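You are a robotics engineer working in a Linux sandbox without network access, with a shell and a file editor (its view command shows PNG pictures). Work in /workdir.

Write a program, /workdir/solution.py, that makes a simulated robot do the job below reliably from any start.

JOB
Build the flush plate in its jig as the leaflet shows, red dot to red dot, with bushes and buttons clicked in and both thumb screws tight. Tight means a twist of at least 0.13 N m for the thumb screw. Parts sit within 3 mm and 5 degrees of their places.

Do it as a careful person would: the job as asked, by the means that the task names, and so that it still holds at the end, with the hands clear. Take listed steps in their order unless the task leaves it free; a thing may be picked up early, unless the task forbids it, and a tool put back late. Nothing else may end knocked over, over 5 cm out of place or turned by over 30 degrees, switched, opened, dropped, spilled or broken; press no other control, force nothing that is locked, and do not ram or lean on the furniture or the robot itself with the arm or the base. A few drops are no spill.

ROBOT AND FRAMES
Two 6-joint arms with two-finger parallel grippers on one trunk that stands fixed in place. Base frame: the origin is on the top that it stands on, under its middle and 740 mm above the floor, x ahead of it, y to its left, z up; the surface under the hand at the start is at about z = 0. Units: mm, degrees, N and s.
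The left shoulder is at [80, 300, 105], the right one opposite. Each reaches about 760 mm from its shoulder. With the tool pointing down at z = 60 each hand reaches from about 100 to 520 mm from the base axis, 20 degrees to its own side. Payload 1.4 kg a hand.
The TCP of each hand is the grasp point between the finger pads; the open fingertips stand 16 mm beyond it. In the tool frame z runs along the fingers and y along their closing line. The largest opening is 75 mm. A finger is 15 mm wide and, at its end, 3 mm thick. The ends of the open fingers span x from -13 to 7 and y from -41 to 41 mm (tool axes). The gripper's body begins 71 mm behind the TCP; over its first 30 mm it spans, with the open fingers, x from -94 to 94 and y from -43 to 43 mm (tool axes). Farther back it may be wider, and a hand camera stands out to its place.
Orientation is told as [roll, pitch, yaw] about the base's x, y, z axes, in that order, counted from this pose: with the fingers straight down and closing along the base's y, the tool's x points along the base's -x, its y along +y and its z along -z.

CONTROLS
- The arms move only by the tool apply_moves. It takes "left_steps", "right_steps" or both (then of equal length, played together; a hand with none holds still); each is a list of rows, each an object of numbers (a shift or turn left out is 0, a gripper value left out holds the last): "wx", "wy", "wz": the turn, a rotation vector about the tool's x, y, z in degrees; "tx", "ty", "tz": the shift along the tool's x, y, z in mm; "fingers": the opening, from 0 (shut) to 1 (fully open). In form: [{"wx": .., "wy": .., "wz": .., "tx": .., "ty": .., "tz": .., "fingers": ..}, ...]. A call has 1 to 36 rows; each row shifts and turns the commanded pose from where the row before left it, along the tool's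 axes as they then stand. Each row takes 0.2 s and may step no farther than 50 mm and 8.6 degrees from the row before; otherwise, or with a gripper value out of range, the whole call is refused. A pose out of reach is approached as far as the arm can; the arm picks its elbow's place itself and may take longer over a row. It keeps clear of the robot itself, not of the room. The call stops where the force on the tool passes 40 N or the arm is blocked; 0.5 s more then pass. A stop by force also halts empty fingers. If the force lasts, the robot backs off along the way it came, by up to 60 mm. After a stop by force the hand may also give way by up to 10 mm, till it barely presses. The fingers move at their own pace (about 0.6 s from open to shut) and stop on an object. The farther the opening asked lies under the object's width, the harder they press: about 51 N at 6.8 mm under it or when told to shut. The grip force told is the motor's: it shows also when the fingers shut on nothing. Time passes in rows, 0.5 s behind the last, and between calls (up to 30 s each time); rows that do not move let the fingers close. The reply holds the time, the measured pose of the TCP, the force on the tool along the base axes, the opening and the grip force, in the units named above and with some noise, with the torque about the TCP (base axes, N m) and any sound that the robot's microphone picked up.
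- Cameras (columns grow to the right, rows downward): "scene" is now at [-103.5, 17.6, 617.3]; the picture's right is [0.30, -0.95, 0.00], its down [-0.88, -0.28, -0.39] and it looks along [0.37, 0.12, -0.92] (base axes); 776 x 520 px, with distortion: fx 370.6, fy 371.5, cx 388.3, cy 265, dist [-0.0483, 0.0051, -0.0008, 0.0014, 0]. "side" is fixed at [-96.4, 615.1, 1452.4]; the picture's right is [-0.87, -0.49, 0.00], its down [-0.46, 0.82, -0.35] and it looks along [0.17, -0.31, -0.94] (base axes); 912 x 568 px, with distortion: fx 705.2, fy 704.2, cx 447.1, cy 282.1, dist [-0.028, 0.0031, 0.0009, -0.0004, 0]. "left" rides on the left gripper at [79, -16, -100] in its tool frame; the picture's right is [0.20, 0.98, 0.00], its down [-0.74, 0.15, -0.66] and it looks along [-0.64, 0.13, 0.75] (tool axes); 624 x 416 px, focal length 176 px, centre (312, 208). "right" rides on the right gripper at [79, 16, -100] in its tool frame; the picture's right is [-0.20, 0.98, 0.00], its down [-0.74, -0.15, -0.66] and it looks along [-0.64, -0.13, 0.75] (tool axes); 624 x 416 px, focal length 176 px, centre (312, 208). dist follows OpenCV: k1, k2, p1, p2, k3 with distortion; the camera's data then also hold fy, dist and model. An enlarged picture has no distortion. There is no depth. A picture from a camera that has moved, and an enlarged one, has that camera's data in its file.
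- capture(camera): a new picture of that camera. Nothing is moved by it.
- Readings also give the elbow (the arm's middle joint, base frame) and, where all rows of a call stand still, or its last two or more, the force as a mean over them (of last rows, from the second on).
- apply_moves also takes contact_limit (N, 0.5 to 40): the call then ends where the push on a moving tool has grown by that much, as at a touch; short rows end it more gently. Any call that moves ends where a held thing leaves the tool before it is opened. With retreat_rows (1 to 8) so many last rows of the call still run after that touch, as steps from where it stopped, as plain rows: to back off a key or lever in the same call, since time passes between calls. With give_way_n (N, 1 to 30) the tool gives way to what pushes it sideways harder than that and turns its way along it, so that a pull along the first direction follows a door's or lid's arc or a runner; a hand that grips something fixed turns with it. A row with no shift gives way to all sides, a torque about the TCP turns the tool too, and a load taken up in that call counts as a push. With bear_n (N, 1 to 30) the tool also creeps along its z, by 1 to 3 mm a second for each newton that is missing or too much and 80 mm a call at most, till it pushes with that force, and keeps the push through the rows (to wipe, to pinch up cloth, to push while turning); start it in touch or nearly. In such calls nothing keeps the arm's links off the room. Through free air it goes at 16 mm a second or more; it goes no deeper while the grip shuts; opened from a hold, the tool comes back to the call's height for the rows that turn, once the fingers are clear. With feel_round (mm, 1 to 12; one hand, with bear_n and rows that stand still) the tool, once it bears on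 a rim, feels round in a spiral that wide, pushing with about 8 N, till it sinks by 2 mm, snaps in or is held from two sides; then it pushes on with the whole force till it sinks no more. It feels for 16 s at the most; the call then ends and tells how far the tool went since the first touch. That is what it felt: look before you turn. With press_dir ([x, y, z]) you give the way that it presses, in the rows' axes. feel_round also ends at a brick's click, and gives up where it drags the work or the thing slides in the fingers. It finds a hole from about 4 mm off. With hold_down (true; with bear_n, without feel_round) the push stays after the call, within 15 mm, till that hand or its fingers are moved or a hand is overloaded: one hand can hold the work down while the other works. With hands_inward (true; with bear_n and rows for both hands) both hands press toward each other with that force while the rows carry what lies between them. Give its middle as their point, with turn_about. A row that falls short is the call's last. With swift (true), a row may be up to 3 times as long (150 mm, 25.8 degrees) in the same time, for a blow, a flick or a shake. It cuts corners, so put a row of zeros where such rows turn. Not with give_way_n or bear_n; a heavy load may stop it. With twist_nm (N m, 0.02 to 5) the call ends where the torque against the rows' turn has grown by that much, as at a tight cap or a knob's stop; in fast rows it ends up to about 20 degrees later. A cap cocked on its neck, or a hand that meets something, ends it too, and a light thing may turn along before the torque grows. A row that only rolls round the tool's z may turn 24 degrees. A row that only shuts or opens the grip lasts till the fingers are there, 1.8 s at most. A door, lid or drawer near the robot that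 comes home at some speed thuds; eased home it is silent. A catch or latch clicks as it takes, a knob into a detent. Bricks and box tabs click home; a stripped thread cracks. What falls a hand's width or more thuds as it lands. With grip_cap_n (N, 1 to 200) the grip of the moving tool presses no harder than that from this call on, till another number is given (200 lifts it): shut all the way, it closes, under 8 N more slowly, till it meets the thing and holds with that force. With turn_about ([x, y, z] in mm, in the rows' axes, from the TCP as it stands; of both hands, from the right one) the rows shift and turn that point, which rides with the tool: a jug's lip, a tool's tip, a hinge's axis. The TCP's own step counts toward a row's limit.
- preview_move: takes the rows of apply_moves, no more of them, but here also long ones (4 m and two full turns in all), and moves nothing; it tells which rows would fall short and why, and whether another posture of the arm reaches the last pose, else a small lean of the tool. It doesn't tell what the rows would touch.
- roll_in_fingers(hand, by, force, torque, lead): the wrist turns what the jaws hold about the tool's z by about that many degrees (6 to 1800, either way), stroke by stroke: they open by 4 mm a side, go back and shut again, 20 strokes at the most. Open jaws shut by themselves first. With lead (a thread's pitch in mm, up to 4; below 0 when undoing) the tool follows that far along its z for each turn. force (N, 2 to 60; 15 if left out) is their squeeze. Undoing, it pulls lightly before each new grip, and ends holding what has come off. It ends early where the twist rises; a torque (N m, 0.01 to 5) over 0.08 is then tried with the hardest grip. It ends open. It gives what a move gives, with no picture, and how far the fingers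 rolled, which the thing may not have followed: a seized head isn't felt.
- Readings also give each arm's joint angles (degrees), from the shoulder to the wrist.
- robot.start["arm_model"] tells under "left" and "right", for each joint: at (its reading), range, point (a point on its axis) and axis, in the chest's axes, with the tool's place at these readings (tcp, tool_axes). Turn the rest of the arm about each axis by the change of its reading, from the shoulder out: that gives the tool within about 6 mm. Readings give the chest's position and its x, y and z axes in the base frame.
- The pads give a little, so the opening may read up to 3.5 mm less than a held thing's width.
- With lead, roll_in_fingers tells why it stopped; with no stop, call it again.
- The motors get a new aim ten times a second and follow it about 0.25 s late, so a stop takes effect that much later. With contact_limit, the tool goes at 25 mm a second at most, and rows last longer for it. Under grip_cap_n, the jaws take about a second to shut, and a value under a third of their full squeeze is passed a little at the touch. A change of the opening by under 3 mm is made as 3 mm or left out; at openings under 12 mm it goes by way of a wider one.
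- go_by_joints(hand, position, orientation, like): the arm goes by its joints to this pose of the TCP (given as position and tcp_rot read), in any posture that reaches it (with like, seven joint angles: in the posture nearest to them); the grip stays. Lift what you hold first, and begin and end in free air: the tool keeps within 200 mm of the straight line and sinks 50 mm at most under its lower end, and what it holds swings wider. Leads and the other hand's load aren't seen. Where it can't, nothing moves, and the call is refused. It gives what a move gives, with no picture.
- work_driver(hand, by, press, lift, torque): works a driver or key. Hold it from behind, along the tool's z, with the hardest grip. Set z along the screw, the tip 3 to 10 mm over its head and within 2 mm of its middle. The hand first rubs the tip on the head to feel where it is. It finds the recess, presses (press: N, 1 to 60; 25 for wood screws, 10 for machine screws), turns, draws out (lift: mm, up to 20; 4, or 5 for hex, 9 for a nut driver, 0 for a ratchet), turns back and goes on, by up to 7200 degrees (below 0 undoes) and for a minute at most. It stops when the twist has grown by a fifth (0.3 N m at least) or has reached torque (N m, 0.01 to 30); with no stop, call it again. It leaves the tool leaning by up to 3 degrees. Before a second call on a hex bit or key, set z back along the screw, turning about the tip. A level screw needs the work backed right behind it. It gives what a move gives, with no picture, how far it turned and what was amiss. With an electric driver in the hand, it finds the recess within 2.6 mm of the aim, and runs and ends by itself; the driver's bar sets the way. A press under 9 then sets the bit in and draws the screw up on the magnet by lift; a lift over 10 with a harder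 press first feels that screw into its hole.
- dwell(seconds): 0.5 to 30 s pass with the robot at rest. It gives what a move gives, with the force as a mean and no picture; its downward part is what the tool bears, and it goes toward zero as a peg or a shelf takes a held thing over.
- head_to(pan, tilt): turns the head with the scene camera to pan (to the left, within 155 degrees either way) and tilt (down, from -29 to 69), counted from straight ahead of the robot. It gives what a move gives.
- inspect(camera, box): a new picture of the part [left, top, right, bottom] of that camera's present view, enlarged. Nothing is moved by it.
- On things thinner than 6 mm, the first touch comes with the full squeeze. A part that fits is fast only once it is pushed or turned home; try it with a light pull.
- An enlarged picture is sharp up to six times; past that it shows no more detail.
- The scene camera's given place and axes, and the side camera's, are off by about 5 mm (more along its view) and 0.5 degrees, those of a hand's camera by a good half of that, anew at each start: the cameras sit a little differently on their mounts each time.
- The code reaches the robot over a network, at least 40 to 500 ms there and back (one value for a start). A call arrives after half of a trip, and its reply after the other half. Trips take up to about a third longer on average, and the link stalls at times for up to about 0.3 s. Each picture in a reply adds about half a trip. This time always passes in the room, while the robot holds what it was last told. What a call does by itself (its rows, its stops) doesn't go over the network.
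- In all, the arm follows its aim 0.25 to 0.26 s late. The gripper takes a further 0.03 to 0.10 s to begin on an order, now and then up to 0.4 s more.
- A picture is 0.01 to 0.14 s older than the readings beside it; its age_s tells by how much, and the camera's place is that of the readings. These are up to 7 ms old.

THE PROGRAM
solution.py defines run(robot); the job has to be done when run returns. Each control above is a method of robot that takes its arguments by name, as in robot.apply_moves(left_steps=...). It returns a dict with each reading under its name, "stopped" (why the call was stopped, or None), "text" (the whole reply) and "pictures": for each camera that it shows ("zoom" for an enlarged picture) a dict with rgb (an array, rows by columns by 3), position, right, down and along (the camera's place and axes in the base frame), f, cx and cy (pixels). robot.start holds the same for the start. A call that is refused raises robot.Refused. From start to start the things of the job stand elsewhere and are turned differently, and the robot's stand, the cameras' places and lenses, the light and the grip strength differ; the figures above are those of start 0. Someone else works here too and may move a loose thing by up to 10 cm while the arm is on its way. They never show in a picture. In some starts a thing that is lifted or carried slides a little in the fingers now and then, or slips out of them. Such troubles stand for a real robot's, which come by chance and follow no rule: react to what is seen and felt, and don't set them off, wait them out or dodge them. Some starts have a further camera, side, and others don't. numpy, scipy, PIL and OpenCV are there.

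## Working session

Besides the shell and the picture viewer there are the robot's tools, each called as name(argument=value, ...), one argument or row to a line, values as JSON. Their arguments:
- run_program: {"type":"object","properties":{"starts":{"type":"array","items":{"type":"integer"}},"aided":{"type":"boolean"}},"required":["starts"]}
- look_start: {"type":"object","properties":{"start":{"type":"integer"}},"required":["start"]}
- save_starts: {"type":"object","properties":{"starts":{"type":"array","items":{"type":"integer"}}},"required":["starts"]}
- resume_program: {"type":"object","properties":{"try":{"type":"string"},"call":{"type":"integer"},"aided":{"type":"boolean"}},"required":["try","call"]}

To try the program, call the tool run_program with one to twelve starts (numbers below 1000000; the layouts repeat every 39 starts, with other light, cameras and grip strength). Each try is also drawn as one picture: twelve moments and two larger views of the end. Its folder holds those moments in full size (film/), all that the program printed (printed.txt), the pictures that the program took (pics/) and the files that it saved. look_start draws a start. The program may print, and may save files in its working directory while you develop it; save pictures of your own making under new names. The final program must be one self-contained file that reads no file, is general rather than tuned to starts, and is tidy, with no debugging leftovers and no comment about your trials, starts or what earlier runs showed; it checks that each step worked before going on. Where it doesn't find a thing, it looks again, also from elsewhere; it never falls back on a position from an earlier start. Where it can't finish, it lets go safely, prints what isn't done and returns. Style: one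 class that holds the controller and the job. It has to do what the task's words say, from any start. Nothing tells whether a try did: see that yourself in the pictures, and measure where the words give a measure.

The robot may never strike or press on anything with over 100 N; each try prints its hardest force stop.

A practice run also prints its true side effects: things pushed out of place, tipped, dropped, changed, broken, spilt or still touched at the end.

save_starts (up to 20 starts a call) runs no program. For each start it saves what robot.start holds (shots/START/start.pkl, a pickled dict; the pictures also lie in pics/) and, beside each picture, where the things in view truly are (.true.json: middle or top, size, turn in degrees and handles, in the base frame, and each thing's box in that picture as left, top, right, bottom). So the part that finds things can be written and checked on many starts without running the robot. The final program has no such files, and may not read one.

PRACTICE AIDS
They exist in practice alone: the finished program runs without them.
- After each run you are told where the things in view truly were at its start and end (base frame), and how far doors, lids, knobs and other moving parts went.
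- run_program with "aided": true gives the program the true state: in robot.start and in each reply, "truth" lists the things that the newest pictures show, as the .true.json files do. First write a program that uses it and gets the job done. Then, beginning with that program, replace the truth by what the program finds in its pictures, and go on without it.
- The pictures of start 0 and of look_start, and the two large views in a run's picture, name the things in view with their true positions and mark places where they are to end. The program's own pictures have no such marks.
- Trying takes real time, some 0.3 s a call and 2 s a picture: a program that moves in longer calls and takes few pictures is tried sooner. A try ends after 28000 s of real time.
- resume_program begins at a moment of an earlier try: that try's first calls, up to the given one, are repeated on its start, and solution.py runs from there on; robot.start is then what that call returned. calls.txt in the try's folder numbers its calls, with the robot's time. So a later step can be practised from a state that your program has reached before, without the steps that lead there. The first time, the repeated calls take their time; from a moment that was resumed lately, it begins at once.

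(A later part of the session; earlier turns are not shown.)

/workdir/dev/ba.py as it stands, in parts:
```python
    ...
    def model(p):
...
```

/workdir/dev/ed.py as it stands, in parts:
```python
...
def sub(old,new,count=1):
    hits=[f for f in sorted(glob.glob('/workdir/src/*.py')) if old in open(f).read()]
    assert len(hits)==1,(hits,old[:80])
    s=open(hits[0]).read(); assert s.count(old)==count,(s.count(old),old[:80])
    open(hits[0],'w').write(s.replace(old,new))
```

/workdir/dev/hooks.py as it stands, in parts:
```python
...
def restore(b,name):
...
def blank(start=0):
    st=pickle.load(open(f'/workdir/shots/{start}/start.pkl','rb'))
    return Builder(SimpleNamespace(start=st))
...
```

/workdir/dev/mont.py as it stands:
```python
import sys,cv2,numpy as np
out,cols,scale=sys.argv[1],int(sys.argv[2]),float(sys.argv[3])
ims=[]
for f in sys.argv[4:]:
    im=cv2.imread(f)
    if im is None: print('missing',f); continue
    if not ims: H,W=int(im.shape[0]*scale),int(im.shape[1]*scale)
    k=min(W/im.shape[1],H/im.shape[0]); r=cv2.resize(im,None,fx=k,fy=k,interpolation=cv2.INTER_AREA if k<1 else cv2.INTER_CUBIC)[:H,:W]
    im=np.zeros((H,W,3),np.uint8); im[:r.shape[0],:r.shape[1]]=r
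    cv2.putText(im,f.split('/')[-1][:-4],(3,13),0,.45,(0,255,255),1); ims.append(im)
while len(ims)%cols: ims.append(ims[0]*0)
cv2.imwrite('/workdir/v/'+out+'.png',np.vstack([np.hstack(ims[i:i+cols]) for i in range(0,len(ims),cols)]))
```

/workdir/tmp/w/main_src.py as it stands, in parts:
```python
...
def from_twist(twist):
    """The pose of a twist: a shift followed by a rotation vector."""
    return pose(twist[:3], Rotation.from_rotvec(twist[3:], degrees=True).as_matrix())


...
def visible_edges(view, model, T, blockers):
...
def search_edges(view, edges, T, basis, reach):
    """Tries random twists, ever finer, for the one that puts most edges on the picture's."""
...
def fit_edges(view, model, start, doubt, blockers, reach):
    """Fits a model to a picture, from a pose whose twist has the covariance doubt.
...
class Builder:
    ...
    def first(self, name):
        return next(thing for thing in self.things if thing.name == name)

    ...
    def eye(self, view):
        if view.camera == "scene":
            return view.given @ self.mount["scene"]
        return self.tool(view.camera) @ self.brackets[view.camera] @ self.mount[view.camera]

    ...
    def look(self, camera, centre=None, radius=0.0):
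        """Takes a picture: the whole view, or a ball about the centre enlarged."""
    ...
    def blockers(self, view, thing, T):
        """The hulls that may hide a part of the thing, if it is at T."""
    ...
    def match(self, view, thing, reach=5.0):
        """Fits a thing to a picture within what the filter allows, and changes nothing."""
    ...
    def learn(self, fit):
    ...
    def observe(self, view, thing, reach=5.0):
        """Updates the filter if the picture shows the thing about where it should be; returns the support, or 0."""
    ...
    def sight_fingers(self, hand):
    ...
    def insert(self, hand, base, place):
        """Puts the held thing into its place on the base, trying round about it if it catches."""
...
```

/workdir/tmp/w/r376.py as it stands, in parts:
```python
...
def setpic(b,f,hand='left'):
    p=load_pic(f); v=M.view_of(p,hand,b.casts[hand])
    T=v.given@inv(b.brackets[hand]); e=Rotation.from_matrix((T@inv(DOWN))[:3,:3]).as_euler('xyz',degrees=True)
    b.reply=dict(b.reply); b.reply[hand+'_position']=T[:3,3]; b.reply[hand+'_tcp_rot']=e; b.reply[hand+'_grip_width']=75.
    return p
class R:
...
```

```bash
cd /workdir && cat src/f_move.py
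```

```text
    # Planning

    def map_heights(self, *skipped):
        """Height maps of the robot's feet and the things at rest, widened by several margins."""
        solids = [lathe([(50, 0), (50, 30)], sides=12)]
        solids += [solid for hand in HANDS for solid in arm_solids(hand, FOLDED)[:2]]
        solids += [carry(thing.T, solid) for thing in self.known() for solid in thing.kind.model.solids
                   if not thing.hand and all(thing is not other for other in skipped)]
        self.heights = {margin: np.zeros(np.multiply(self.green.shape, CELL), np.uint8) for margin in (1, 3, 10, 20)}
        for solid in sorted(solids, key=lambda solid: solid[:, Z].max()):
            for margin, grid in self.heights.items():
                fill(grid, solid[:, :2] - CORNER, max(0, round(solid[:, Z].max())), margin)

    def headroom(self, points, margin):
        return (points[..., Z] - read_map(self.heights[margin], points)).min(-1)

    def hand_points(self, hand, opening):
        """Points that cover the hand and what it holds, in the tool's frame."""
        thing = self.held(hand)
        load = [carry(thing.T, thing.kind.model.edges[::7, :3])] if thing else []
        return np.vstack([finger_points(opening)[::2], self.bodies[hand], *load])

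    def clearance(self, hand, joints, other_joints, opening=FULL_OPENING):
        """How far an arm and its load keep from the robot itself, from the other arm and from tall things."""
        frames, other, thing = frames_of(ROOT[hand], joints - self.offset[hand]), OTHER[hand], self.held(hand)
        load = carry(thing.T, thing.kind.model.girth) if thing else ()
        centres, radii = balls_of(hand, frames, opening, load)
        others, sizes = balls_of(other, frames_of(ROOT[other], other_joints - self.offset[other]))
        apart = (norm(centres[..., None, :] - others, axis=-1) - sizes).min(-1) - 12
        true = balls_of(hand, self.frames(hand, joints), opening, load)[0]
        room = read_map(self.room, true - LEAFLET_LEAN * true[..., Z:] * self.ahead, CELL)
        beside = np.minimum(apart, np.minimum(room, read_map(self.walls, true, CELL)) - 4) - radii
        return np.minimum(beside.min(-1), own_clearance(frames, centres, radii))

    def spare(self, hand, joints):
        """How many degrees a posture keeps from the joints' ends."""
        read = joints - self.offset[hand]
        return np.nan_to_num(np.minimum(read - LIMITS[:, 0], LIMITS[:, 1] - read).min(-1), nan=-99)

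    def rate(self, hand, poses, opening, rise, leeway=0):
        """A cost for each tool pose; infinite where it cannot be reached, or left by rising straight.

        A leeway of up to 1 gives up the margins.
        """
        cost = np.full(len(poses), np.inf)
        joints = self.posture(hand, np.stack([poses, shift(z=rise) @ poses]))
        spare = self.spare(hand, joints).min(0)
        live = np.flatnonzero(spare > 2 - 3 * leeway)
        if len(live) == 0:
            return cost
        above = self.posture(hand, raised(hand, poses[live], HOVER))
        above, parked = np.where(np.isnan(above), joints[1, live], above), self.rest[OTHER[hand]]
        clear = np.minimum(self.clearance(hand, joints[0, live], parked, opening), self.clearance(hand, above, parked))
        fingers, body = carry(poses[live], finger_points(opening)), carry(poses[live], self.bodies[hand])
        tight, easy, over = self.headroom(fingers, 1), self.headroom(fingers, 3), self.headroom(body, 10)
        roomy = self.headroom(carry(poses[live], finger_points(opening + 6)[::2]), 3)
        tilt, lean = 1 + poses[live, Z, Z], np.abs(poses[live, Z, Y])
        total = (2 * np.exp((2 - spare[live]) / 4) + 3 * np.exp((30 - joints[0, live, 2]) / 15) + 2 * tilt + 8 * lean
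                 + 3 * np.exp((5 - np.maximum(clear, -5)) / 8) + np.exp(1 - np.maximum(tight, -1))
                 + 2 * (easy < 0.5) + 1.2 * (roomy < 0.5) + np.exp((5 - np.maximum(over, -5)) / 8))
        free = (clear > 5 - 4 * leeway) & (tight > 0.8 - 1.5 * leeway) & (over > 5 - 8 * leeway)
        cost[live] = np.where(free, total, np.inf)
        return cost

    def rate_grasps(self, hand, kind, T, rise, leeway, wanted=True):
        """The cost of each of a kind's grasps, by spin, for a part at T."""
        poses = T @ kind.spins[:, None] @ kind.grasps
        cost = np.full(poses.shape[:2], np.inf)
        level = (poses[..., Z, Z] < -0.5) & (np.abs(poses[..., Z, Y]) < 0.3) & wanted
        for width in np.unique(kind.widths):
            some = level & (kind.widths == width)
            cost[some] = self.rate(hand, poses[some], min(width + 7 - 3 * leeway, FULL_OPENING), rise, leeway)
        return cost

    def rise_for(self, thing):
        """How far a thing has to go straight up to be free of its surroundings."""
        points = carry(thing.T, thing.kind.model.corners)
        self.map_heights(thing)
        return max(6.0, 3 - self.headroom(points, 1))

    def resting_places(self, thing, hands, rests):
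        """Free places on the table, in these attitudes, that are handy for these arms.

        Each is the pose to let go in and the pose that the thing then takes: a
        round part that is let go leaning on its rim falls on its side.
        """
        spots = level_grid(ROOM_X[::6], ROOM_Y[::6], 0).reshape(-1, 3)
        handy = sum(((norm(spots - BASE[hand] * (1, 1, 0), axis=1) - 300) / 120) ** 2 for hand in hands) / len(hands)
        handy += norm(spots - self.middle(thing), axis=1) / 800 + 0.2 * self.random.random(len(spots))
        handy += np.maximum(200 - from_segment(spots, *MAST * (1, 1, 0)), 0) / 100
        inside = cv2.erode(self.table, disc(50)) & (self.room > 50)
        spots = spots[np.argsort(handy)[:400]]
        places = []
        for rest in rests:
            corners = carry(rest, thing.kind.model.corners)
            points = np.vstack([corners[::3], carry(rest, thing.kind.model.edges[::4, :3])]) + spots[:, None]
            margin = 10 if thing.kind.bulky else 20
            free = (read_map(self.heights[margin], points) == 0) & (read_map(inside, points, CELL) > 0)
            chosen = []
            for spot in spots[free.all(1)]:
                if len(chosen) < 3 and all(norm(spot - other) > 90 for other in chosen):
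                    chosen.append(spot)
            drops = [rest]
            if abs(rest[Z, Z]) < 0.5 and self.where(thing)[Z, Z] < -0.5:
                drops = [set_down(thing.kind.model, rest @ about(Y, lean)) for lean in (10, 20)]
            places += [(n, shift(*spot) @ drop, shift(*spot) @ rest) for n, spot in enumerate(chosen) for drop in drops]
        return [place[1:] for place in sorted(places, key=lambda entry: entry[0])]

    def plan(self, thing, goal, leeway):
        """The hand and grasp to take a thing with, and a place to put it on the way if one grasp will not do."""
        kind, rise = thing.kind, self.rise_for(thing)
        puts = {hand: np.min([early / (kind.early + 1) + self.rate_grasps(hand, kind, shift(z=early) @ goal,
                                                                         kind.entry + 4 - early, 0).min(0)
                              for early in {0, kind.early / 2, kind.early}], 0) for hand in HANDS}
        self.map_heights()
        poses, picks = thing.T @ kind.spins[:, None] @ kind.grasps, {}
        for hand in HANDS:
            picks[hand] = (self.rate_grasps(hand, kind, thing.T, rise, leeway) + kind.costs
                           + self.effort(hand, poses) + self.staleness(thing, hand, poses))

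        def leg(hand, arrival, stop, rest):
            cost = picks[hand] + arrival
            spin, grasp = np.unravel_index(cost.argmin(), cost.shape)
            return SimpleNamespace(cost=cost.min() + rest + 2 * leeway, thing=thing, hand=hand, rise=rise, stop=stop,
                                   grasp=kind.spins[spin] @ kind.grasps[grasp], width=kind.widths[grasp])

        best = min((leg(hand, puts[hand], None, 0) for hand in HANDS), key=lambda plan: plan.cost)
        self.map_heights(thing)
        rests = rests_of(kind.rests, kind, 30)
        for first, second in product(HANDS, repeat=2):
            least = picks[first].min() + (puts[second] + kind.costs).min() + DETOUR + 1
            possible = np.isfinite(picks[first].min(0))
            for drop, place in self.resting_places(thing, {first, second}, rests) if least < best.cost else ():
                if least + 1 > best.cost:
                    break
                arrival = self.rate_grasps(first, kind, shift(z=1.5) @ drop, 6, leeway, possible)
                if (picks[first] + arrival.min(0)).min() < np.inf:
                    again = self.rate_grasps(second, kind, place, 6, 0, np.isfinite(puts[second])).min(0)
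                    rest = min((again + kind.costs + puts[second]).min(), DEAD_END - 8 * min(place[Z, Z], 0)) + DETOUR
                    best = min(best, leg(first, arrival.min(0), (drop, place), rest), key=lambda plan: plan.cost)
        return best

    def awkwardness(self, points, floor):
        """How badly a thing can be picked up from each of several places, given by points that cover it."""
        middles = points.mean(-2)
        near = np.minimum(reach_to(middles), norm(middles[..., :2], axis=-1) + 20)
        cost = (np.maximum(reach_to(middles) - 450, 0) / 25 + np.maximum(170 - near, 0) / 15
                + np.maximum(130 - read_map(self.room, middles, CELL), 0) / 20
                + sum(3 * (read_map(self.heights[margin], points) > floor + 2).mean(-1) for margin in (10, 20)))
        return np.where((read_map(cv2.erode(self.table, disc(50)), points, CELL) > 0).all(-1), cost, np.inf)

    def plan_shove(self, thing):
        """A hand, and the poses that it goes between to push a thing to a handier place."""
        points = carry(thing.T, thing.kind.model.edges[::3, :3])
        middle, floor, height = points.mean(0), max(0.0, round(points[:, Z].min() - 1)), np.ptp(points[:, Z])
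        turns = about(Z, np.degrees(np.arctan2(self.jig.T[Y, X], self.jig.T[X, X])) + np.arange(0, 360, 5))
        ways, steps = turns[:, :3, X], np.arange(0, 121, 10)
        moves = ways[:, None, None] * steps[:, None, None]
        self.map_heights()
        with_it = self.heights
        self.map_heights(thing)
        without = self.heights
        core = middle + (points - middle) * (1 - 4 / thing.kind.model.radius)
        hits = (read_map(without[1], core + moves) > floor + 2).mean(-1)
        gains = np.where(np.maximum.accumulate(hits, 1) <= hits[:, :1] + 0.05,
                         self.awkwardness(points + moves, floor) + steps / 100, np.inf)
        gains[(gains > gains[:, :1] + 1) | (steps < 20)] = np.inf
        best = SimpleNamespace(cost=np.inf, thing=thing)
        for n, hand, (opening, rolls, share, extra) in product(np.argsort(gains.min(1)), HANDS, PUSHERS):
            if gains[n].min() + extra + 0.5 > best.cost or norm(middle - BASE[hand]) > 760:
                continue
            way = pose((*middle[:2], floor), turns[n, :3, :3])
            ahead = carry(inv(way), points)
            faces = np.sort(ahead[np.abs(ahead[:, Y]) < 10, X])
            pushers = pushers_for(opening, rolls, max(share * height, 3), height)
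            touches = (way @ shift(faces[np.diff(faces, prepend=-np.inf) > 25, None]) @ pushers).reshape(-1, 4, 4)
            self.heights = with_it
            for gap in (4, 10, 20):
                starts = shift(*-gap * ways[n]) @ touches
                cost = self.rate(hand, starts, opening, 6, 0.7) + self.staleness(thing, hand, starts)
                if cost.min() < np.inf:
                    break
            self.heights, starts, cost = without, starts[cost < np.inf], cost[cost < np.inf]
            for step, gain in zip(steps, gains[n] + extra):
                ends = shift(*(gap + step) * ways[n]) @ starts
                cost = np.maximum(cost, self.rate(hand, ends, opening, 6, 0.7))
                if not np.isfinite(cost).any():
                    break
                if gain + 0.3 * cost.min() < best.cost:
                    best = SimpleNamespace(cost=gain + 0.3 * cost.min(), thing=thing, hand=hand, opening=opening,
                                           start=starts[cost.argmin()], end=ends[cost.argmin()])
        return best

    @staticmethod
    def staleness(thing, hand, poses):
        """A cost for how much the poses are like those in which the hand has tried its luck on the thing."""
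        likeness = [np.exp((poses[..., :3, :3] * tried[:3, :3]).sum((-2, -1)) - 3) for tried in thing.tried[hand]]
        return sum(2 * alike + 2 * alike ** 10 for alike in likeness)

    def effort(self, hand, poses):
        """A small cost for how far the joints have to go."""
        return np.nan_to_num(np.abs(self.posture(hand, poses) - self.joints(hand)).max(-1)) / 300

    def strain(self, hand, poses):
        """A cost for how far the joints yield, and whether they can be aimed, when pressing hard in these poses."""
        joints = np.nan_to_num(self.posture(hand, poses))
        aims = pressing(hand, joints, 26)
        frames = frames_of(ROOT[hand], aims - self.offset[hand])
        cramped = (self.spare(hand, aims) < 0) | (own_clearance(frames, *balls_of(hand, frames)) < 5)
        return np.abs(aims - joints).max(-1) / 20 + 5 * cramped

    def stair(self, hand, T, low, high):
        """Postures between two heights over a tool pose, as far as the arm gets; it leans outward if it must."""
        swing = np.degrees(np.arctan2(*(T[:2, 3] - BASE[hand][:2])[::-1]))
        leans = about(Z, swing) @ about(Y, -np.arange(0, 50, 1.0)) @ about(Z, -swing)
        heights = np.linspace(low, high, int(abs(high - low) / 6) + 2)[:, None]
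        joints = self.posture(hand, raised(hand, shift(*T[:3, 3]) @ leans @ shift(*-T[:3, 3]) @ T, heights))
        spare = np.minimum(self.spare(hand, joints), 1.5)
        if spare.max() < -6:
            raise RuntimeError("the arm cannot get there")
        return list(joints[np.arange(len(joints)), spare.argmax(1)][spare.max(1) >= -6])

    def safe_height(self, hand, T, least):
        """How far over a tool pose the hand can travel."""
        self.map_heights()
        opening = self.opening(hand) if self.held(hand) else FULL_OPENING
        return min(max(least, 14 - self.headroom(carry(T, self.hand_points(hand, opening)), 20)), 110)

    def viewpoint(self, hand, point, *rolls):
        """A clear posture, with one of these rolls, from which the hand's camera has a good view of the point."""
        swing = np.degrees(np.arctan2(*(point - BASE[hand])[1::-1]))
        choices = product(range(-60, 61, 15), range(-45, 61, 15), range(40, 151, 10), range(-50, 11, 10), rolls)
        joints = np.array([(swing + aside, lean, bend, pitch + 180 - lean - bend, 0, roll)
                           for aside, lean, bend, pitch, roll in choices])
        joints = joints[self.spare(hand, joints) > 4]
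        frames = self.frames(hand, joints)
        eyes = frames[6] @ self.brackets[hand]
        ray = point - eyes[:, :3, 3]
        distance = norm(ray, axis=1)
        ahead, up = (ray * eyes[:, :3, Z]).sum(1) / distance, (ray * eyes[:, :3, Y]).sum(1) / -distance
        cost = np.abs(distance - 240) / 200 + ray[:, Z] / distance - 2 * ahead - 0.8 * up + np.abs(joints[:, 5]) / 600
        cost += 5 * np.maximum(up - 0.55, 0) + (from_segment(BASE[hand], eyes[:, :3, 3], point) < 75)
        cost[(frames[6][:, Z, 3] < 115) | (self.clearance(hand, joints, self.joints(OTHER[hand])) < 20)] = np.inf
        if cost.min() == np.inf:
            raise RuntimeError(f"the {hand} arm finds no place to look from")
        return joints[cost.argmin()]

    # Moving

    def rows_through(self, hand, waypoints, pace=1.0):
        """The rows that go through the postures, and the joint readings that they end by asking for.

        The command leads each joint by its friction, in the way that it moves.
        """
        corners = np.array([self.joints(hand), *waypoints]) - self.error(hand)
        path = np.vstack([np.linspace(a, b, int(np.abs(b - a).max()) + 2) for a, b in zip(corners, corners[1:])])
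        poses = frames_of(ROOT[hand], path)[6]
        steps = inv(poses[:-1]) @ poses[1:]
        turns = np.degrees(Rotation.from_matrix(steps[:, :3, :3]).magnitude())
        shares = norm(steps[:, :3, 3], axis=1) / 42, turns / 7.8, np.abs(np.diff(path, axis=0)).max(1) / 8
        along = np.r_[0, np.cumsum(np.max(shares, 0))] / pace
        count = int(along[-1]) + (3 if along[-1] > 1 else 1)
        speed = np.minimum(np.minimum(np.arange(count), np.arange(count)[::-1]) * 0.34 + 0.33, 1)
        marks = np.r_[0, np.cumsum(speed)] / speed.sum() * along[-1]
        path = np.stack([np.interp(marks, along, column) for column in path.T], 1)
        leads = [self.lead[hand]]
        for step in np.diff(path, axis=0):
            leads.append(np.clip(leads[-1] + 3 * step, -DRAG, DRAG))
        poses = frames_of(ROOT[hand], path + leads)[6]
        return rows_of([to_twist(step) for step in inv(poses[:-1]) @ poses[1:]]), path[-1] + leads[-1]

    def reaches(self, hand, waypoints):
        """Whether the robot would go all the way through the postures."""
        rows = self.rows_through(hand, waypoints)[0]
        return "fall short" not in self.robot.preview_move(**{hand + "_steps": rows[:36]})["text"]

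    def follow(self, hand, waypoints, opening=None, pace=1.0, **options):
        """Moves through the postures; returns why it was stopped, if it was."""
        rows, asked = self.rows_through(hand, waypoints, pace)
        stopped = self.send(hand, rows, opening, **options)
        short = stopped or "out of reach" in self.reply["text"]
        self.lead[hand] = 0 * DRAG if short else asked + self.error(hand) - self.joints(hand)
        return stopped

    def send(self, hand, rows, opening=None, **options):
        if opening is not None:
            rows[0]["fingers"] = float(min(opening / FULL_OPENING, 1))
        for first in range(0, len(rows), 36):
            self.reply = self.hear(self.robot.apply_moves(**{hand + "_steps": rows[first:first + 36]}, **options))
            if self.reply["stopped"]:
                break
        return self.reply["stopped"]

    def grip(self, hand, opening, **options):
        self.send(hand, rows_of([np.zeros(6)]), opening, **options)

    def move(self, hand, waypoints, opening=None, pace=1.0):
        """Moves through free air, and makes sure that the hand has arrived."""
        for way in (waypoints, waypoints[-1:]):
            if stopped := self.follow(hand, way, opening, pace):
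                raise RuntimeError(stopped)
            self.lead[hand] = np.clip(self.lead[hand], -DRAG, DRAG)
            if norm(self.tool(hand)[:3, 3] - self.frames(hand, way[-1])[6][:3, 3]) < 20:
                return
        raise RuntimeError(f"the {hand} arm falls short")

    def settle(self, hand, T, within=1.0):
        """Nudges the tool against the joints' friction until it stands at T, or meets something."""
        for _ in range(4):
            miss = to_twist(inv(self.tool(hand)) @ T)
            if max(norm(miss[:3]), norm(miss[3:])) < within or self.reply[hand + "_force"][Z] > 12:
                break
            self.move(hand, self.stair(hand, T, 0, 0)[:1])
        if norm(self.tool(hand)[:3, 3] - T[:3, 3]) > within + 3:
            raise RuntimeError(f"something holds the {hand} hand back")

    def shortfall(self, hand, corners, points):
        """By how much a path through these postures comes too near to anything."""
        path = np.vstack([np.linspace(a, b, int(np.abs(b - a).max() / 3) + 2) for a, b in zip(corners, corners[1:])])
        gaps = np.stack([self.clearance(hand, path, self.joints(OTHER[hand])) - 4,
                         self.headroom(carry(self.frames(hand, path)[6], points), 20) - 4])
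        gone = np.r_[0, np.cumsum(np.abs(np.diff(path, axis=0)).max(1))]
        wanted = np.minimum(gaps[:, :1] + 0.3 * gone, gaps[:, -1:] + 0.3 * (gone[-1] - gone))
        lack = np.maximum(np.minimum(wanted - 2, 8) - gaps, 0)
        return lack.max() + lack.mean()

    def travel(self, hand, goal, opening=None):
        """Goes from one posture in free air to another, by a detour if need be."""
        self.map_heights()
        start, vias = self.joints(hand), np.zeros((0, 6))
        points = self.hand_points(hand, opening or self.opening(hand))
        least = self.shortfall(hand, [start, goal], points)
        for n in range(500):
            if least <= 0:
                break
            if n < 80 or len(vias) == 0:
                other = start + np.sort(self.random.random(1 + n % 3))[:, None] * (goal - start)
                raised = self.random.uniform((-50, 60, 50, -20), (20, 135, 80, 20), (len(other), 4))
                other[:, 1:5] += min(1, 0.2 + n / 30) * self.random.random((len(other), 1)) * (raised - other[:, 1:5])
                other[:, [0, 5]] += self.random.normal(size=(len(other), 2)) * (n / 6, n / 2)
            else:
                other = vias + self.random.normal(size=vias.shape) * 12 * (self.random.random(vias.shape) < 0.4)
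            other = np.clip(other, LIMITS[:, 0] + 6, LIMITS[:, 1] - 6)
            shortfall = self.shortfall(hand, [start, *other, goal], points)
            if shortfall < least:
                vias, least = other, shortfall
        if least > 8:
            raise RuntimeError(f"the {hand} arm finds no clear path")
        self.move(hand, [*vias, goal], opening)

    def withdraw(self, hand, least=45.0):
        """Rises to where the hand can travel."""
        T = self.tool(hand)
        self.move(hand, self.stair(hand, T, 0, self.safe_height(hand, T, least)), pace=0.6)

    def folded(self, hand, outward):
        """The clear, high posture that points nearest to so many degrees outward; upright if there is room."""
        joints = np.array([FOLDED + (SIDE[hand] * swing, up, -up, 0, 0, 0)
                           for swing, up in product(range(-70, 101, 5), (35, 24, 12, 0))])
        lack = np.maximum(25 - self.clearance(hand, joints, FOLDED), 0)
        return joints[np.argmin(np.abs(SIDE[hand] * joints[:, 0] - outward) - 0.5 * joints[:, 1] + 5 * lack)]

    def park(self, hand):
        if np.abs(self.joints(hand) - self.rest[hand]).max() > 8:
            self.travel(hand, self.rest[hand])
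```

```bash
cd /workdir && ls runs/051_start406 | head -30; grep -n "CALIBR\|FORGET\|DUMP" runs/051_start406/log.txt | head -30; sed -n '/^\[  7[0-9]/,/^\[ 110/p' runs/051_start406/log.txt | cut -c1-220 | head -70
```

```text
c160.pkl
c34.pkl
c65.pkl
calls.txt
crash.pkl
film
film.png
log.txt
main_src.py
o
pics
printed.txt
rec.pkl
solution.py
57:[  34   40.5] DUMP c34.pkl
60:[  34   40.5] CALIBRATE left
70:[  41   53.0] CALIBRATED left
101:[  65   77.8] DUMP c65.pkl
115:[  74   91.3] CALIBRATE right
120:[  77   93.8] FORGET right
125:[  80   96.8] FORGET right
131:[  83   98.9] FORGET right
136:[  86  102.0] FORGET right
141:[  89  105.0] FORGET right
147:[  92  107.8] FORGET right
163:[ 101  122.3] FORGET right
168:[ 104  126.4] FORGET right
243:[ 160  185.3] DUMP c160.pkl
247:[ 161  191.2] CALIBRATE right
252:[ 164  193.7] FORGET right
257:[ 167  196.8] FORGET right
263:[ 170  199.1] FORGET right
268:[ 173  202.5] FORGET right
273:[ 176  205.5] FORGET right
279:[ 179  207.9] FORGET right
292:[ 186  221.0] FORGET right
297:[ 189  226.2] FORGET right
307:[ 193  229.2] CALIBRATE right
312:[ 196  243.2] FORGET right
317:[ 199  246.5] FORGET right
323:[ 202  248.9] FORGET right
328:[ 205  252.4] FORGET right
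333:[ 208  255.6] FORGET right
339:[ 211  258.0] FORGET right
[  71   83.1]   apply l 5   -> [154.6  40.6  43.4] F [0.3 0.9 0.5] w 41.6 0.1  
[  72   84.8] see l bush  NO sup 0.06 seen 1.00 chi 0.4 d [ 1.1  0.4 -0.2  0.1 -0.2 -0. ] [161.7  51.6   8. ] tilt 0.6 yaw -0.2
[  73   84.8]   apply l 5   -> [154.7  42.3  87.3] F [ 0.   0.8 -1.1] w 41.6 0.0  
[  73   86.5] PLAN bush [ 126.  -222.6    8. ] tilt 0.5 yaw 6.4 right cost 3.9 rise 6 w 18 q [ 30. -11. 142.  62.   6. -23.] tilt 15 via [190. -40.   8.] tilt 0.0 yaw 0.0
[  74   86.5]   apply l 19   -> [223.9 585.8 221.6] F [-0.1 -2.3 -3.5] w 41.6 0.1  
[  74   91.3] CALIBRATE right
[  75   91.3]   apply r 9  f=75 -> [280.  -46.4 155.5] F [1.6 1.  0.7] w 75.1 0.0  
[  77   93.8] see r rack  OK sup 0.64 seen 0.95 chi 10.6 d [-25.2  -3.9   7.4   4.6   5.4  -1.2] [280.1 -46.6   0.1] tilt 0.2 yaw -90.3
[  77   93.8] see r jig  OK sup 0.59 seen 0.48 chi 2.5 d [-0.4 -1.3  1.9 -0.1  0.3  0.1] [295.9 278.1  -0. ] tilt 0.1 yaw -90.2
[  77   93.8] see r frame  OK sup 0.59 seen 0.56 chi 9.2 d [-0.4  0.9  2.4  0.5  0.5  0. ] [296.5 278.2  17.6] tilt 0.4 yaw -90.2
[  77   93.8] FORGET right
[  78   93.8]   apply r 9  f=75 -> [284.2 223.2 163. ] F [-4.4 -9.9 -5.2] w 75.1 0.1  
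[  80   96.8] see r jig  OK sup 0.55 seen 0.61 chi 5.9 d [-5.2  8.  -2.4 -2.4  0.8 -4.9] [296.6 278.7  -0. ] tilt 0.1 yaw -90.2
[  80   96.8] see r rack  NO sup 0.00 seen 0.00 chi 0.0 d [0. 0. 0. 0. 0. 0.] [280.1 -46.8   0.1] tilt 0.2 yaw -90.4
[  80   96.8] see r frame  NO sup 0.15 seen 0.95 chi 1.3 d [-1.2 -0.5 -0.5  0.2  0.   0.1] [297.1 278.9  17.6] tilt 0.4 yaw -90.2
[  80   96.8] FORGET right
[  81   96.8]   apply r 5  f=75 -> [271.5 272.8 140.2] F [-0.7 -3.4 -0.4] w 75.1 0.0  
[  83   98.9] see r plate  NO sup 0.34 seen 0.97 chi 1.1 d [-0.1 -8.7  5.6  1.3 -1.1 -1.9] [395.4 602.3  -0. ] tilt 0.2 yaw 97.8
[  83   98.9] see r jig  NO sup 0.45 seen 0.88 chi 6.7 d [-8.6  8.3  5.2 -1.2  2.5 -5.7] [296.6 278.7  -0. ] tilt 0.1 yaw -90.2
[  83   98.9] see r rack  NO sup 0.00 seen 0.00 chi 0.0 d [0. 0. 0. 0. 0. 0.] [280.1 -46.8   0.1] tilt 0.2 yaw -90.4
[  83   98.9] see r frame  OK sup 0.58 seen 0.98 chi 6.4 d [-35.9 -22.8  29.1   0.2   7.6   0.4] [297.3 280.   17.6] tilt 0.4 yaw -90.0
[  83   98.9] FORGET right
[  84   98.9]   apply r 10  f=75 -> [284.2 -50.2 152. ] F [2.9 3.8 1.2] w 75.1 0.0  
[  86  102.0] see r rack  OK sup 0.65 seen 0.99 chi 15.4 d [-5.6 -3.7  6.7  2.   4.8 -1.2] [280.5 -54.5   0.1] tilt 0.1 yaw -90.6
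[  86  102.0] see r jig  OK sup 0.58 seen 0.48 chi 6.2 d [-2.9 -0.1  5.4  0.3  0.8 -0. ] [297.5 280.2   0. ] tilt 0.1 yaw -90.1
[  86  102.0] see r frame  OK sup 0.67 seen 0.11 chi 1.9 d [-0.6 -0.9 -0.2 -0.  -0.   0. ] [297.7 280.6  17.7] tilt 0.3 yaw -90.1
[  86  102.0] FORGET right
[  87  102.0]   apply r 9  f=75 -> [264.1 229.6 159.8] F [-3.6 -9.9 -5.2] w 75.1 0.1  
[  89  105.0] see r jig  NO sup 0.39 seen 0.69 chi 10.3 d [ 2.5 17.9 -4.9 -3.   0.4 -6.9] [297.4 280.3   0. ] tilt 0.1 yaw -90.1
[  89  105.0] see r rack  NO sup 0.00 seen 0.00 chi 0.0 d [0. 0. 0. 0. 0. 0.] [280.9 -56.9   0. ] tilt 0.2 yaw -90.6
[  89  105.0] see r frame  OK sup 0.40 seen 1.00 chi 2.1 d [ -5.8 -16.    8.5  -2.    2.9  -1.1] [297.5 279.7  17.7] tilt 0.3 yaw -90.2
[  89  105.0] FORGET right
[  90  105.0]   apply r 8  f=75 -> [289.2 271.  141.6] F [-0.8 -1.1  0.4] w 75.1 0.0  
[  92  107.8] see r plate  NO sup 0.32 seen 1.00 chi 5.4 d [24.1  9.1 41.4 -1.1 -4.3 -3.5] [396.4 601.4  -0. ] tilt 0.2 yaw 97.7
[  92  107.8] see r jig  OK sup 0.47 seen 0.99 chi 6.2 d [-17.6  -7.9  10.3   1.    4.6  -1.4] [298.3 277.   -0. ] tilt 0.1 yaw -90.5
[  92  107.8] see r rack  NO sup 0.00 seen 0.00 chi 0.0 d [0. 0. 0. 0. 0. 0.] [280.6 -58.1   0. ] tilt 0.2 yaw -90.8
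[  92  107.8] see r frame  NO sup 0.29 seen 0.99 chi 13.6 d [-2.7 -2.4 -1.   0.9 -0.2 -0. ] [298.6 277.3  17.7] tilt 0.3 yaw -90.5
[  92  107.8] FORGET right
[  93  107.8]   apply r 12  f=75 -> [278.2 -40.7 154. ] F [1.3 1.8 2.2] w 75.1 0.0  
[  95  111.3] see r rack  OK sup 0.51 seen 0.97 chi 6.7 d [-17.4  -3.1   5.9   2.8   5.   -1.1] [280.1 -62.7   0. ] tilt 0.1 yaw -91.0
[  95  111.3] see r jig  OK sup 0.64 seen 0.81 chi 4.9 d [-0.4 -0.4  6.1  0.3  1.   0.1] [298.7 275.4   0. ] tilt 0.1 yaw -90.4
[  95  111.3] see r frame  OK sup 0.40 seen 0.86 chi 2.6 d [-0.7  0.   0.9 -0.   0.2  0. ] [299.3 276.1  17.8] tilt 0.4 yaw -90.4
[  96  111.3] recognise 96 [332. 102.] bush -> None  spring:0.55(0.56,0) spring:0.54(0.51,1) spring:0.53(0.53,0)
[  97  111.3] recognise 97 [178.  12.] bush -> bush [178.1   9.7   8. ] tilt 0.2 yaw 4.5 bush:0.93(0.92,1) bush:0.81(0.96,-1) bush:0.68(0.89,0)
[  97  111.3] see r bush  OK sup 0.95 seen 1.00 chi 0.3 d [ 0.1 -0.5  2.2  0.1  0.   0.3] [178.1   9.7   8. ] tilt 0.2 yaw 4.8
[  98  111.3]   apply r 13  f=75 -> [223.6 -46.3 151.7] F [1.2 1.7 1.1] w 75.1 0.1  
[  99  116.8] see r rack  OK sup 0.65 seen 0.98 chi 5.1 d [-1.1  1.1  6.7  0.5  0.5  0.3] [281.2 -66.2   0. ] tilt 0.2 yaw -90.7
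[  99  116.8] see r jig  OK sup 0.56 seen 0.48 chi 2.9 d [ 0.2  1.4  1.1 -0.2  0.2 -0.2] [298.3 274.2  -0. ] tilt 0.1 yaw -90.3
[  99  116.8] see r frame  OK sup 0.54 seen 0.52 chi 1.4 d [-0.8 -0.1  0.2  0.1 -0.1 -0. ] [298.9 274.7  17.8] tilt 0.3 yaw -90.3
[ 100  116.8]   apply r 23  f=75 -> [ 276.1 -108.2  158.1] F [3.7 1.6 2.1] w 75.1 0.0  
[ 101  122.3] see r rack  OK sup 0.53 seen 0.98 chi 1.6 d [ 0.8  3.4  2.4  0.6  0.1 -0.2] [281.6 -67.4   0. ] tilt 0.2 yaw -90.6
[ 101  122.3] see r jig  NO sup 0.00 seen 0.00 chi 0.0 d [0. 0. 0. 0. 0. 0.] [298.8 273.5  -0. ] tilt 0.1 yaw -90.3
[ 101  122.3] see r frame  NO sup 0.00 seen 0.00 chi 0.0 d [0. 0. 0. 0. 0. 0.] [299.1 274.   17.8] tilt 0.3 yaw -90.3
[ 101  122.3] FORGET right
[ 102  122.3]   apply r 16  f=75 -> [267.9 229.8 163.8] F [5.4 9.8 4.9] w 75.1 0.0  
[ 104  126.4] see r jig  NO sup 0.39 seen 0.74 chi 9.3 d [-2.1 15.5 -1.2 -2.6  1.2 -6.1] [298.8 273.5  -0. ] tilt 0.1 yaw -90.3
[ 104  126.4] see r rack  NO sup 0.00 seen 0.00 chi 0.0 d [0. 0. 0. 0. 0. 0.] [281.6 -67.4   0. ] tilt 0.2 yaw -90.6
[ 104  126.4] see r frame  OK sup 0.40 seen 1.00 chi 1.9 d [-13.7 -17.2  11.8  -1.6   3.4  -0.7] [298.6 274.3  17.8] tilt 0.3 yaw -90.3
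[ 104  126.4] FORGET right
[ 104  126.4] SETBACK put in a bush : the right camera does not find its bearings
[ 105  126.4]   apply r 1   -> [267.5 229.5 162. ] F [0.6 2.1 1.8] w 75.1 0.0  
[ 106  127.7]   apply r 1   -> [267.9 229.2 162.4] F [ -4.7 -10.2  -4.8] w 75.1 0.0  
[ 107  128.5]   apply r 1  f=75 -> [267.2 229.4 162.5] F [-1.7 -3.6 -1.3] w 75.1 0.1  
[ 108  129.3] see r jig  NO sup 0.26 seen 0.63 chi 4.5 d [-1.  -5.   4.7  1.3  1.6 -1.4] [298.3 273.8  -0. ] tilt 0.1 yaw -90.4
[ 108  129.3] see r rack  NO sup 0.00 seen 0.00 chi 0.0 d [0. 0. 0. 0. 0. 0.] [281.4 -67.2   0. ] tilt 0.2 yaw -90.6
[ 108  129.3] see r frame  NO sup 0.23 seen 0.86 chi 2.1 d [  3.  -11.5   1.6  -2.1   1.5  -1.3] [298.6 274.3  17.8] tilt 0.3 yaw -90.3
[ 108  129.3] STEP fit bush
[ 108  129.3] PLAN bush [178.2   7.1   8. ] tilt 0.3 yaw 5.0 left cost 0.9 rise 6 w 18 q [-73.  14. 111.  52.  -8. -57.] tilt 8 
[ 109  129.3]   apply r 17   -> [ 381.3 -296.2  214.5] F [ 5.2 -0.6  3.7] w 75.1 0.0  
[ 110  134.2]   apply l 27  f=75 -> [169.9  -1.6  87.8] F [-0.2  0.9 -0.3] w 74.5 0.0  
```

```bash
cd /workdir && python3 dev/mont.py a406 2 1 runs/051_start406/o/0077.jpg runs/051_start406/o/0080.jpg runs/051_start406/o/0083.jpg runs/051_start406/o/0086.jpg && ls runs/051_start406/pics | sed -n 1,400p | grep -v json | sed -n 30,70p | tr '\n' ' '
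```

```text
044_left.png 047_left.png 049_left.png 050_zoom.png 055_zoom.png 060_zoom.png 062_left.png 063_zoom.png 066_zoom.png 074_left.png 075_zoom.png 078_left.png 079_zoom.png 083_zoom.png 088_zoom.png 089_right.png 092_zoom.png 093_right.png 095_zoom.png 096_right.png 099_zoom.png 100_right.png 102_zoom.png 103_right.png 106_zoom.png 107_right.png 109_zoom.png 110_right.png 111_zoom.png 112_zoom.png 115_right.png 117_right.png 120_zoom.png 121_right.png 125_right.png 129_left.png 130_zoom.png 131_zoom.png 132_zoom.png 135_left.png 136_zoom.png 
```

View /workdir/v/a406.png

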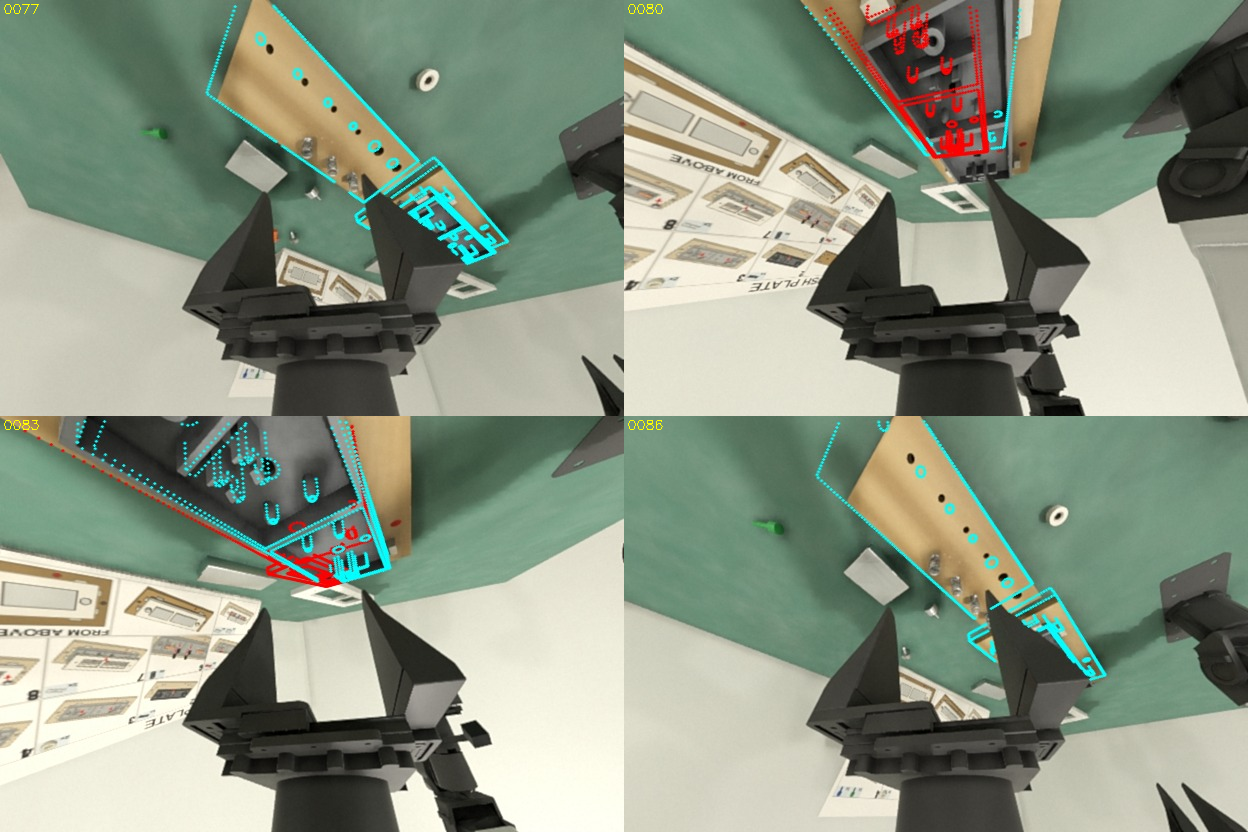

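```bash
cd /workdir && cp -r src tmp/src_bak10 && cat dev/ed.py && cat > tmp/w/e1.py <<'EOF'
import sys; sys.path.insert(0,'/workdir/dev')
from ed import sub
sub('''def fit_edges(view, model, start, doubt, blockers, reach):
    """Fits a model to a picture, from a pose whose twist has the covariance doubt.

    The twist found (x) and its covariance are in units of the rows of basis;
    support is the share of the visible edges that the picture bears out.
    """
    basis = cholesky(doubt).T
    fit = SimpleNamespace(T=start, basis=basis, x=np.zeros(6), covariance=np.eye(6), support=0.0, seen=0.0)
    edges = visible_edges(view, model, start, blockers)
    if len(edges) < 12:
        return fit
    swivel = min(np.degrees(reach / model.radius), 12)
    x = search_edges(view, edges, start, basis, np.repeat([reach, swivel], 3))
''','''def fit_edges(view, model, start, doubt, blockers, reach, guess=(0,) * 6):
    """Fits a model to a picture, from a pose whose twist has the covariance doubt.

    The twist to search around (guess), the twist found (x) and its covariance
    are in units of the rows of basis; support is the share of the visible
    edges that the picture bears out.
    """
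    basis = cholesky(doubt).T
    fit = SimpleNamespace(T=start, basis=basis, x=np.zeros(6), covariance=np.eye(6), support=0.0, seen=0.0)
    edges = visible_edges(view, model, start @ from_twist(guess @ basis), blockers)
    if len(edges) < 12:
        return fit
    swivel = min(np.degrees(reach / model.radius), 12)
    x = guess + search_edges(view, edges, start @ from_twist(guess @ basis), basis, np.repeat([reach, swivel], 3))
''')
sub('''    def match(self, view, thing, reach=5.0):
''','''    def match(self, view, thing, reach=5.0, guess=(0,) * 6):
''')
sub('''        fit = fit_edges(view, thing.kind.model, T, H @ self.P @ H.T + noise, self.blockers(view, thing, T), reach)
''','''        doubt = H @ self.P @ H.T + noise
        fit = fit_edges(view, thing.kind.model, T, doubt, self.blockers(view, thing, T), reach, guess)
''')
EOF
python3 tmp/w/e1.py && cd tmp/w && cat > m1.py <<'EOF'
from r376 import *
D='/workdir/runs/051_start406/pics/'
for zoom,wide,name in (('088','089','rack'),('092','093','jig'),('095','096','jig'),('099','100','rack'),('106','107','jig'),('109','110','rack')):
    b=blank(16); restore(b,'/workdir/runs/051_start406/c65.pkl'); r=b.robot=R(b); CUR[0]=b
    r.q=[setpic(b,D+zoom+'_zoom.png','right')]; ok=b.sight_fingers('right')
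    r.q=[setpic(b,D+wide+'_right.png','right')]; N['calls']=int(wide); v=b.look('right'); mark=b.first(name)
    t=time.time(); rnd=np.random.default_rng(0)
    fits=[b.match(v,mark,20,1.3*rnd.normal(size=6)*(n>0)) for n in range(40)]
    print(wide,name,ok,'time',round(time.time()-t,1),'first %.2f'%fits[0].support,' '.join('%.2f/%.0f'%(f.support,f.x@f.x) for f in sorted(fits,key=lambda f:-f.support)[:8]))
    f=max(fits,key=lambda f:f.support-.004*f.x@f.x); P=b.P; b.learn(f); b.P=P
    print('   ',f.x@f.basis,'offset',b.offset['right'],[round(b.observe(v,m,8),2) for m in (mark,b.jig,b.frame)],'offset',b.offset['right'])
EOF
python3 m1.py
```

```text
import glob
def sub(old,new,count=1):
    hits=[f for f in sorted(glob.glob('/workdir/src/*.py')) if old in open(f).read()]
    assert len(hits)==1,(hits,old[:80])
    s=open(hits[0]).read(); assert s.count(old)==count,(s.count(old),old[:80])
    open(hits[0],'w').write(s.replace(old,new))
089 rack True time 1.7 first 0.65 0.91/7 0.91/7 0.91/7 0.91/7 0.91/7 0.91/7 0.91/7 0.91/7
    [-35.8  -3.9   8.9   4.3   6.2  -1.1] offset [-0.5  0.3  0.4  6.3 -0.5  1.6] [np.float64(0.91), np.float64(0.86), np.float64(0.69)] offset [-0.3  0.1  0.4  6.3 -0.6  1.5]
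093 jig True time 1.6 first 0.56 0.77/5 0.75/8 0.70/4 0.68/4 0.67/3 0.66/6 0.66/7 0.64/5
    [ 36.5  12.6 -26.1  -1.6  -6.6   0.3] offset [-0.1 -0.4 -0.3 -5.5  0.8 -0.8] [np.float64(0.51), np.float64(0.62), 0.0] offset [ 0.2 -0.6 -0.4 -4.8  0.3 -1. ]
096 jig True time 1.6 first 0.54 0.88/14 0.84/44 0.72/9 0.68/12 0.65/12 0.64/24 0.64/7 0.63/5
    [-4.3 22.6 -7.2 -0.5  0.1 -8.6] offset [ 1.1 -0.1 -0.   0.1  4.6  5.3] [0.0, 0.0, 0.0] offset [ 1.1 -0.1 -0.   0.1  4.6  5.3]
100 rack True time 1.7 first 0.56 0.93/6 0.93/6 0.93/6 0.93/6 0.92/6 0.92/6 0.92/6 0.92/6
    [-33.6  -2.9   9.5   2.5   5.9  -1.3] offset [ 0.2  0.1  0.3  5.4 -1.1  1.3] [np.float64(0.92), np.float64(0.88), np.float64(0.8)] offset [ 0.1  0.1  0.3  5.5 -1.   1.2]
107 jig True time 1.5 first 0.51 0.68/9 0.68/7 0.60/8 0.60/12 0.59/7 0.57/8 0.57/7 0.57/7
    [-38.5 -22.6  32.7   2.4   7.4  -0.2] offset [-0.6  0.4  0.4  6.5  0.4  0.8] [np.float64(0.95), np.float64(0.93), np.float64(0.79)] offset [ 0.1  0.1  0.3  6.  -0.8  0.8]
110 rack True time 2.0 first 0.47 0.89/6 0.89/6 0.89/6 0.89/6 0.89/6 0.89/6 0.89/6 0.89/6
    [-34.   -1.8   9.3   3.1   6.2  -1.4] offset [ 0.1  0.3  0.3  5.6 -1.2  1.4] [np.float64(0.89), np.float64(0.87), np.float64(0.69)] offset [ 0.2  0.1  0.3  5.6 -1.2  1.3]
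```

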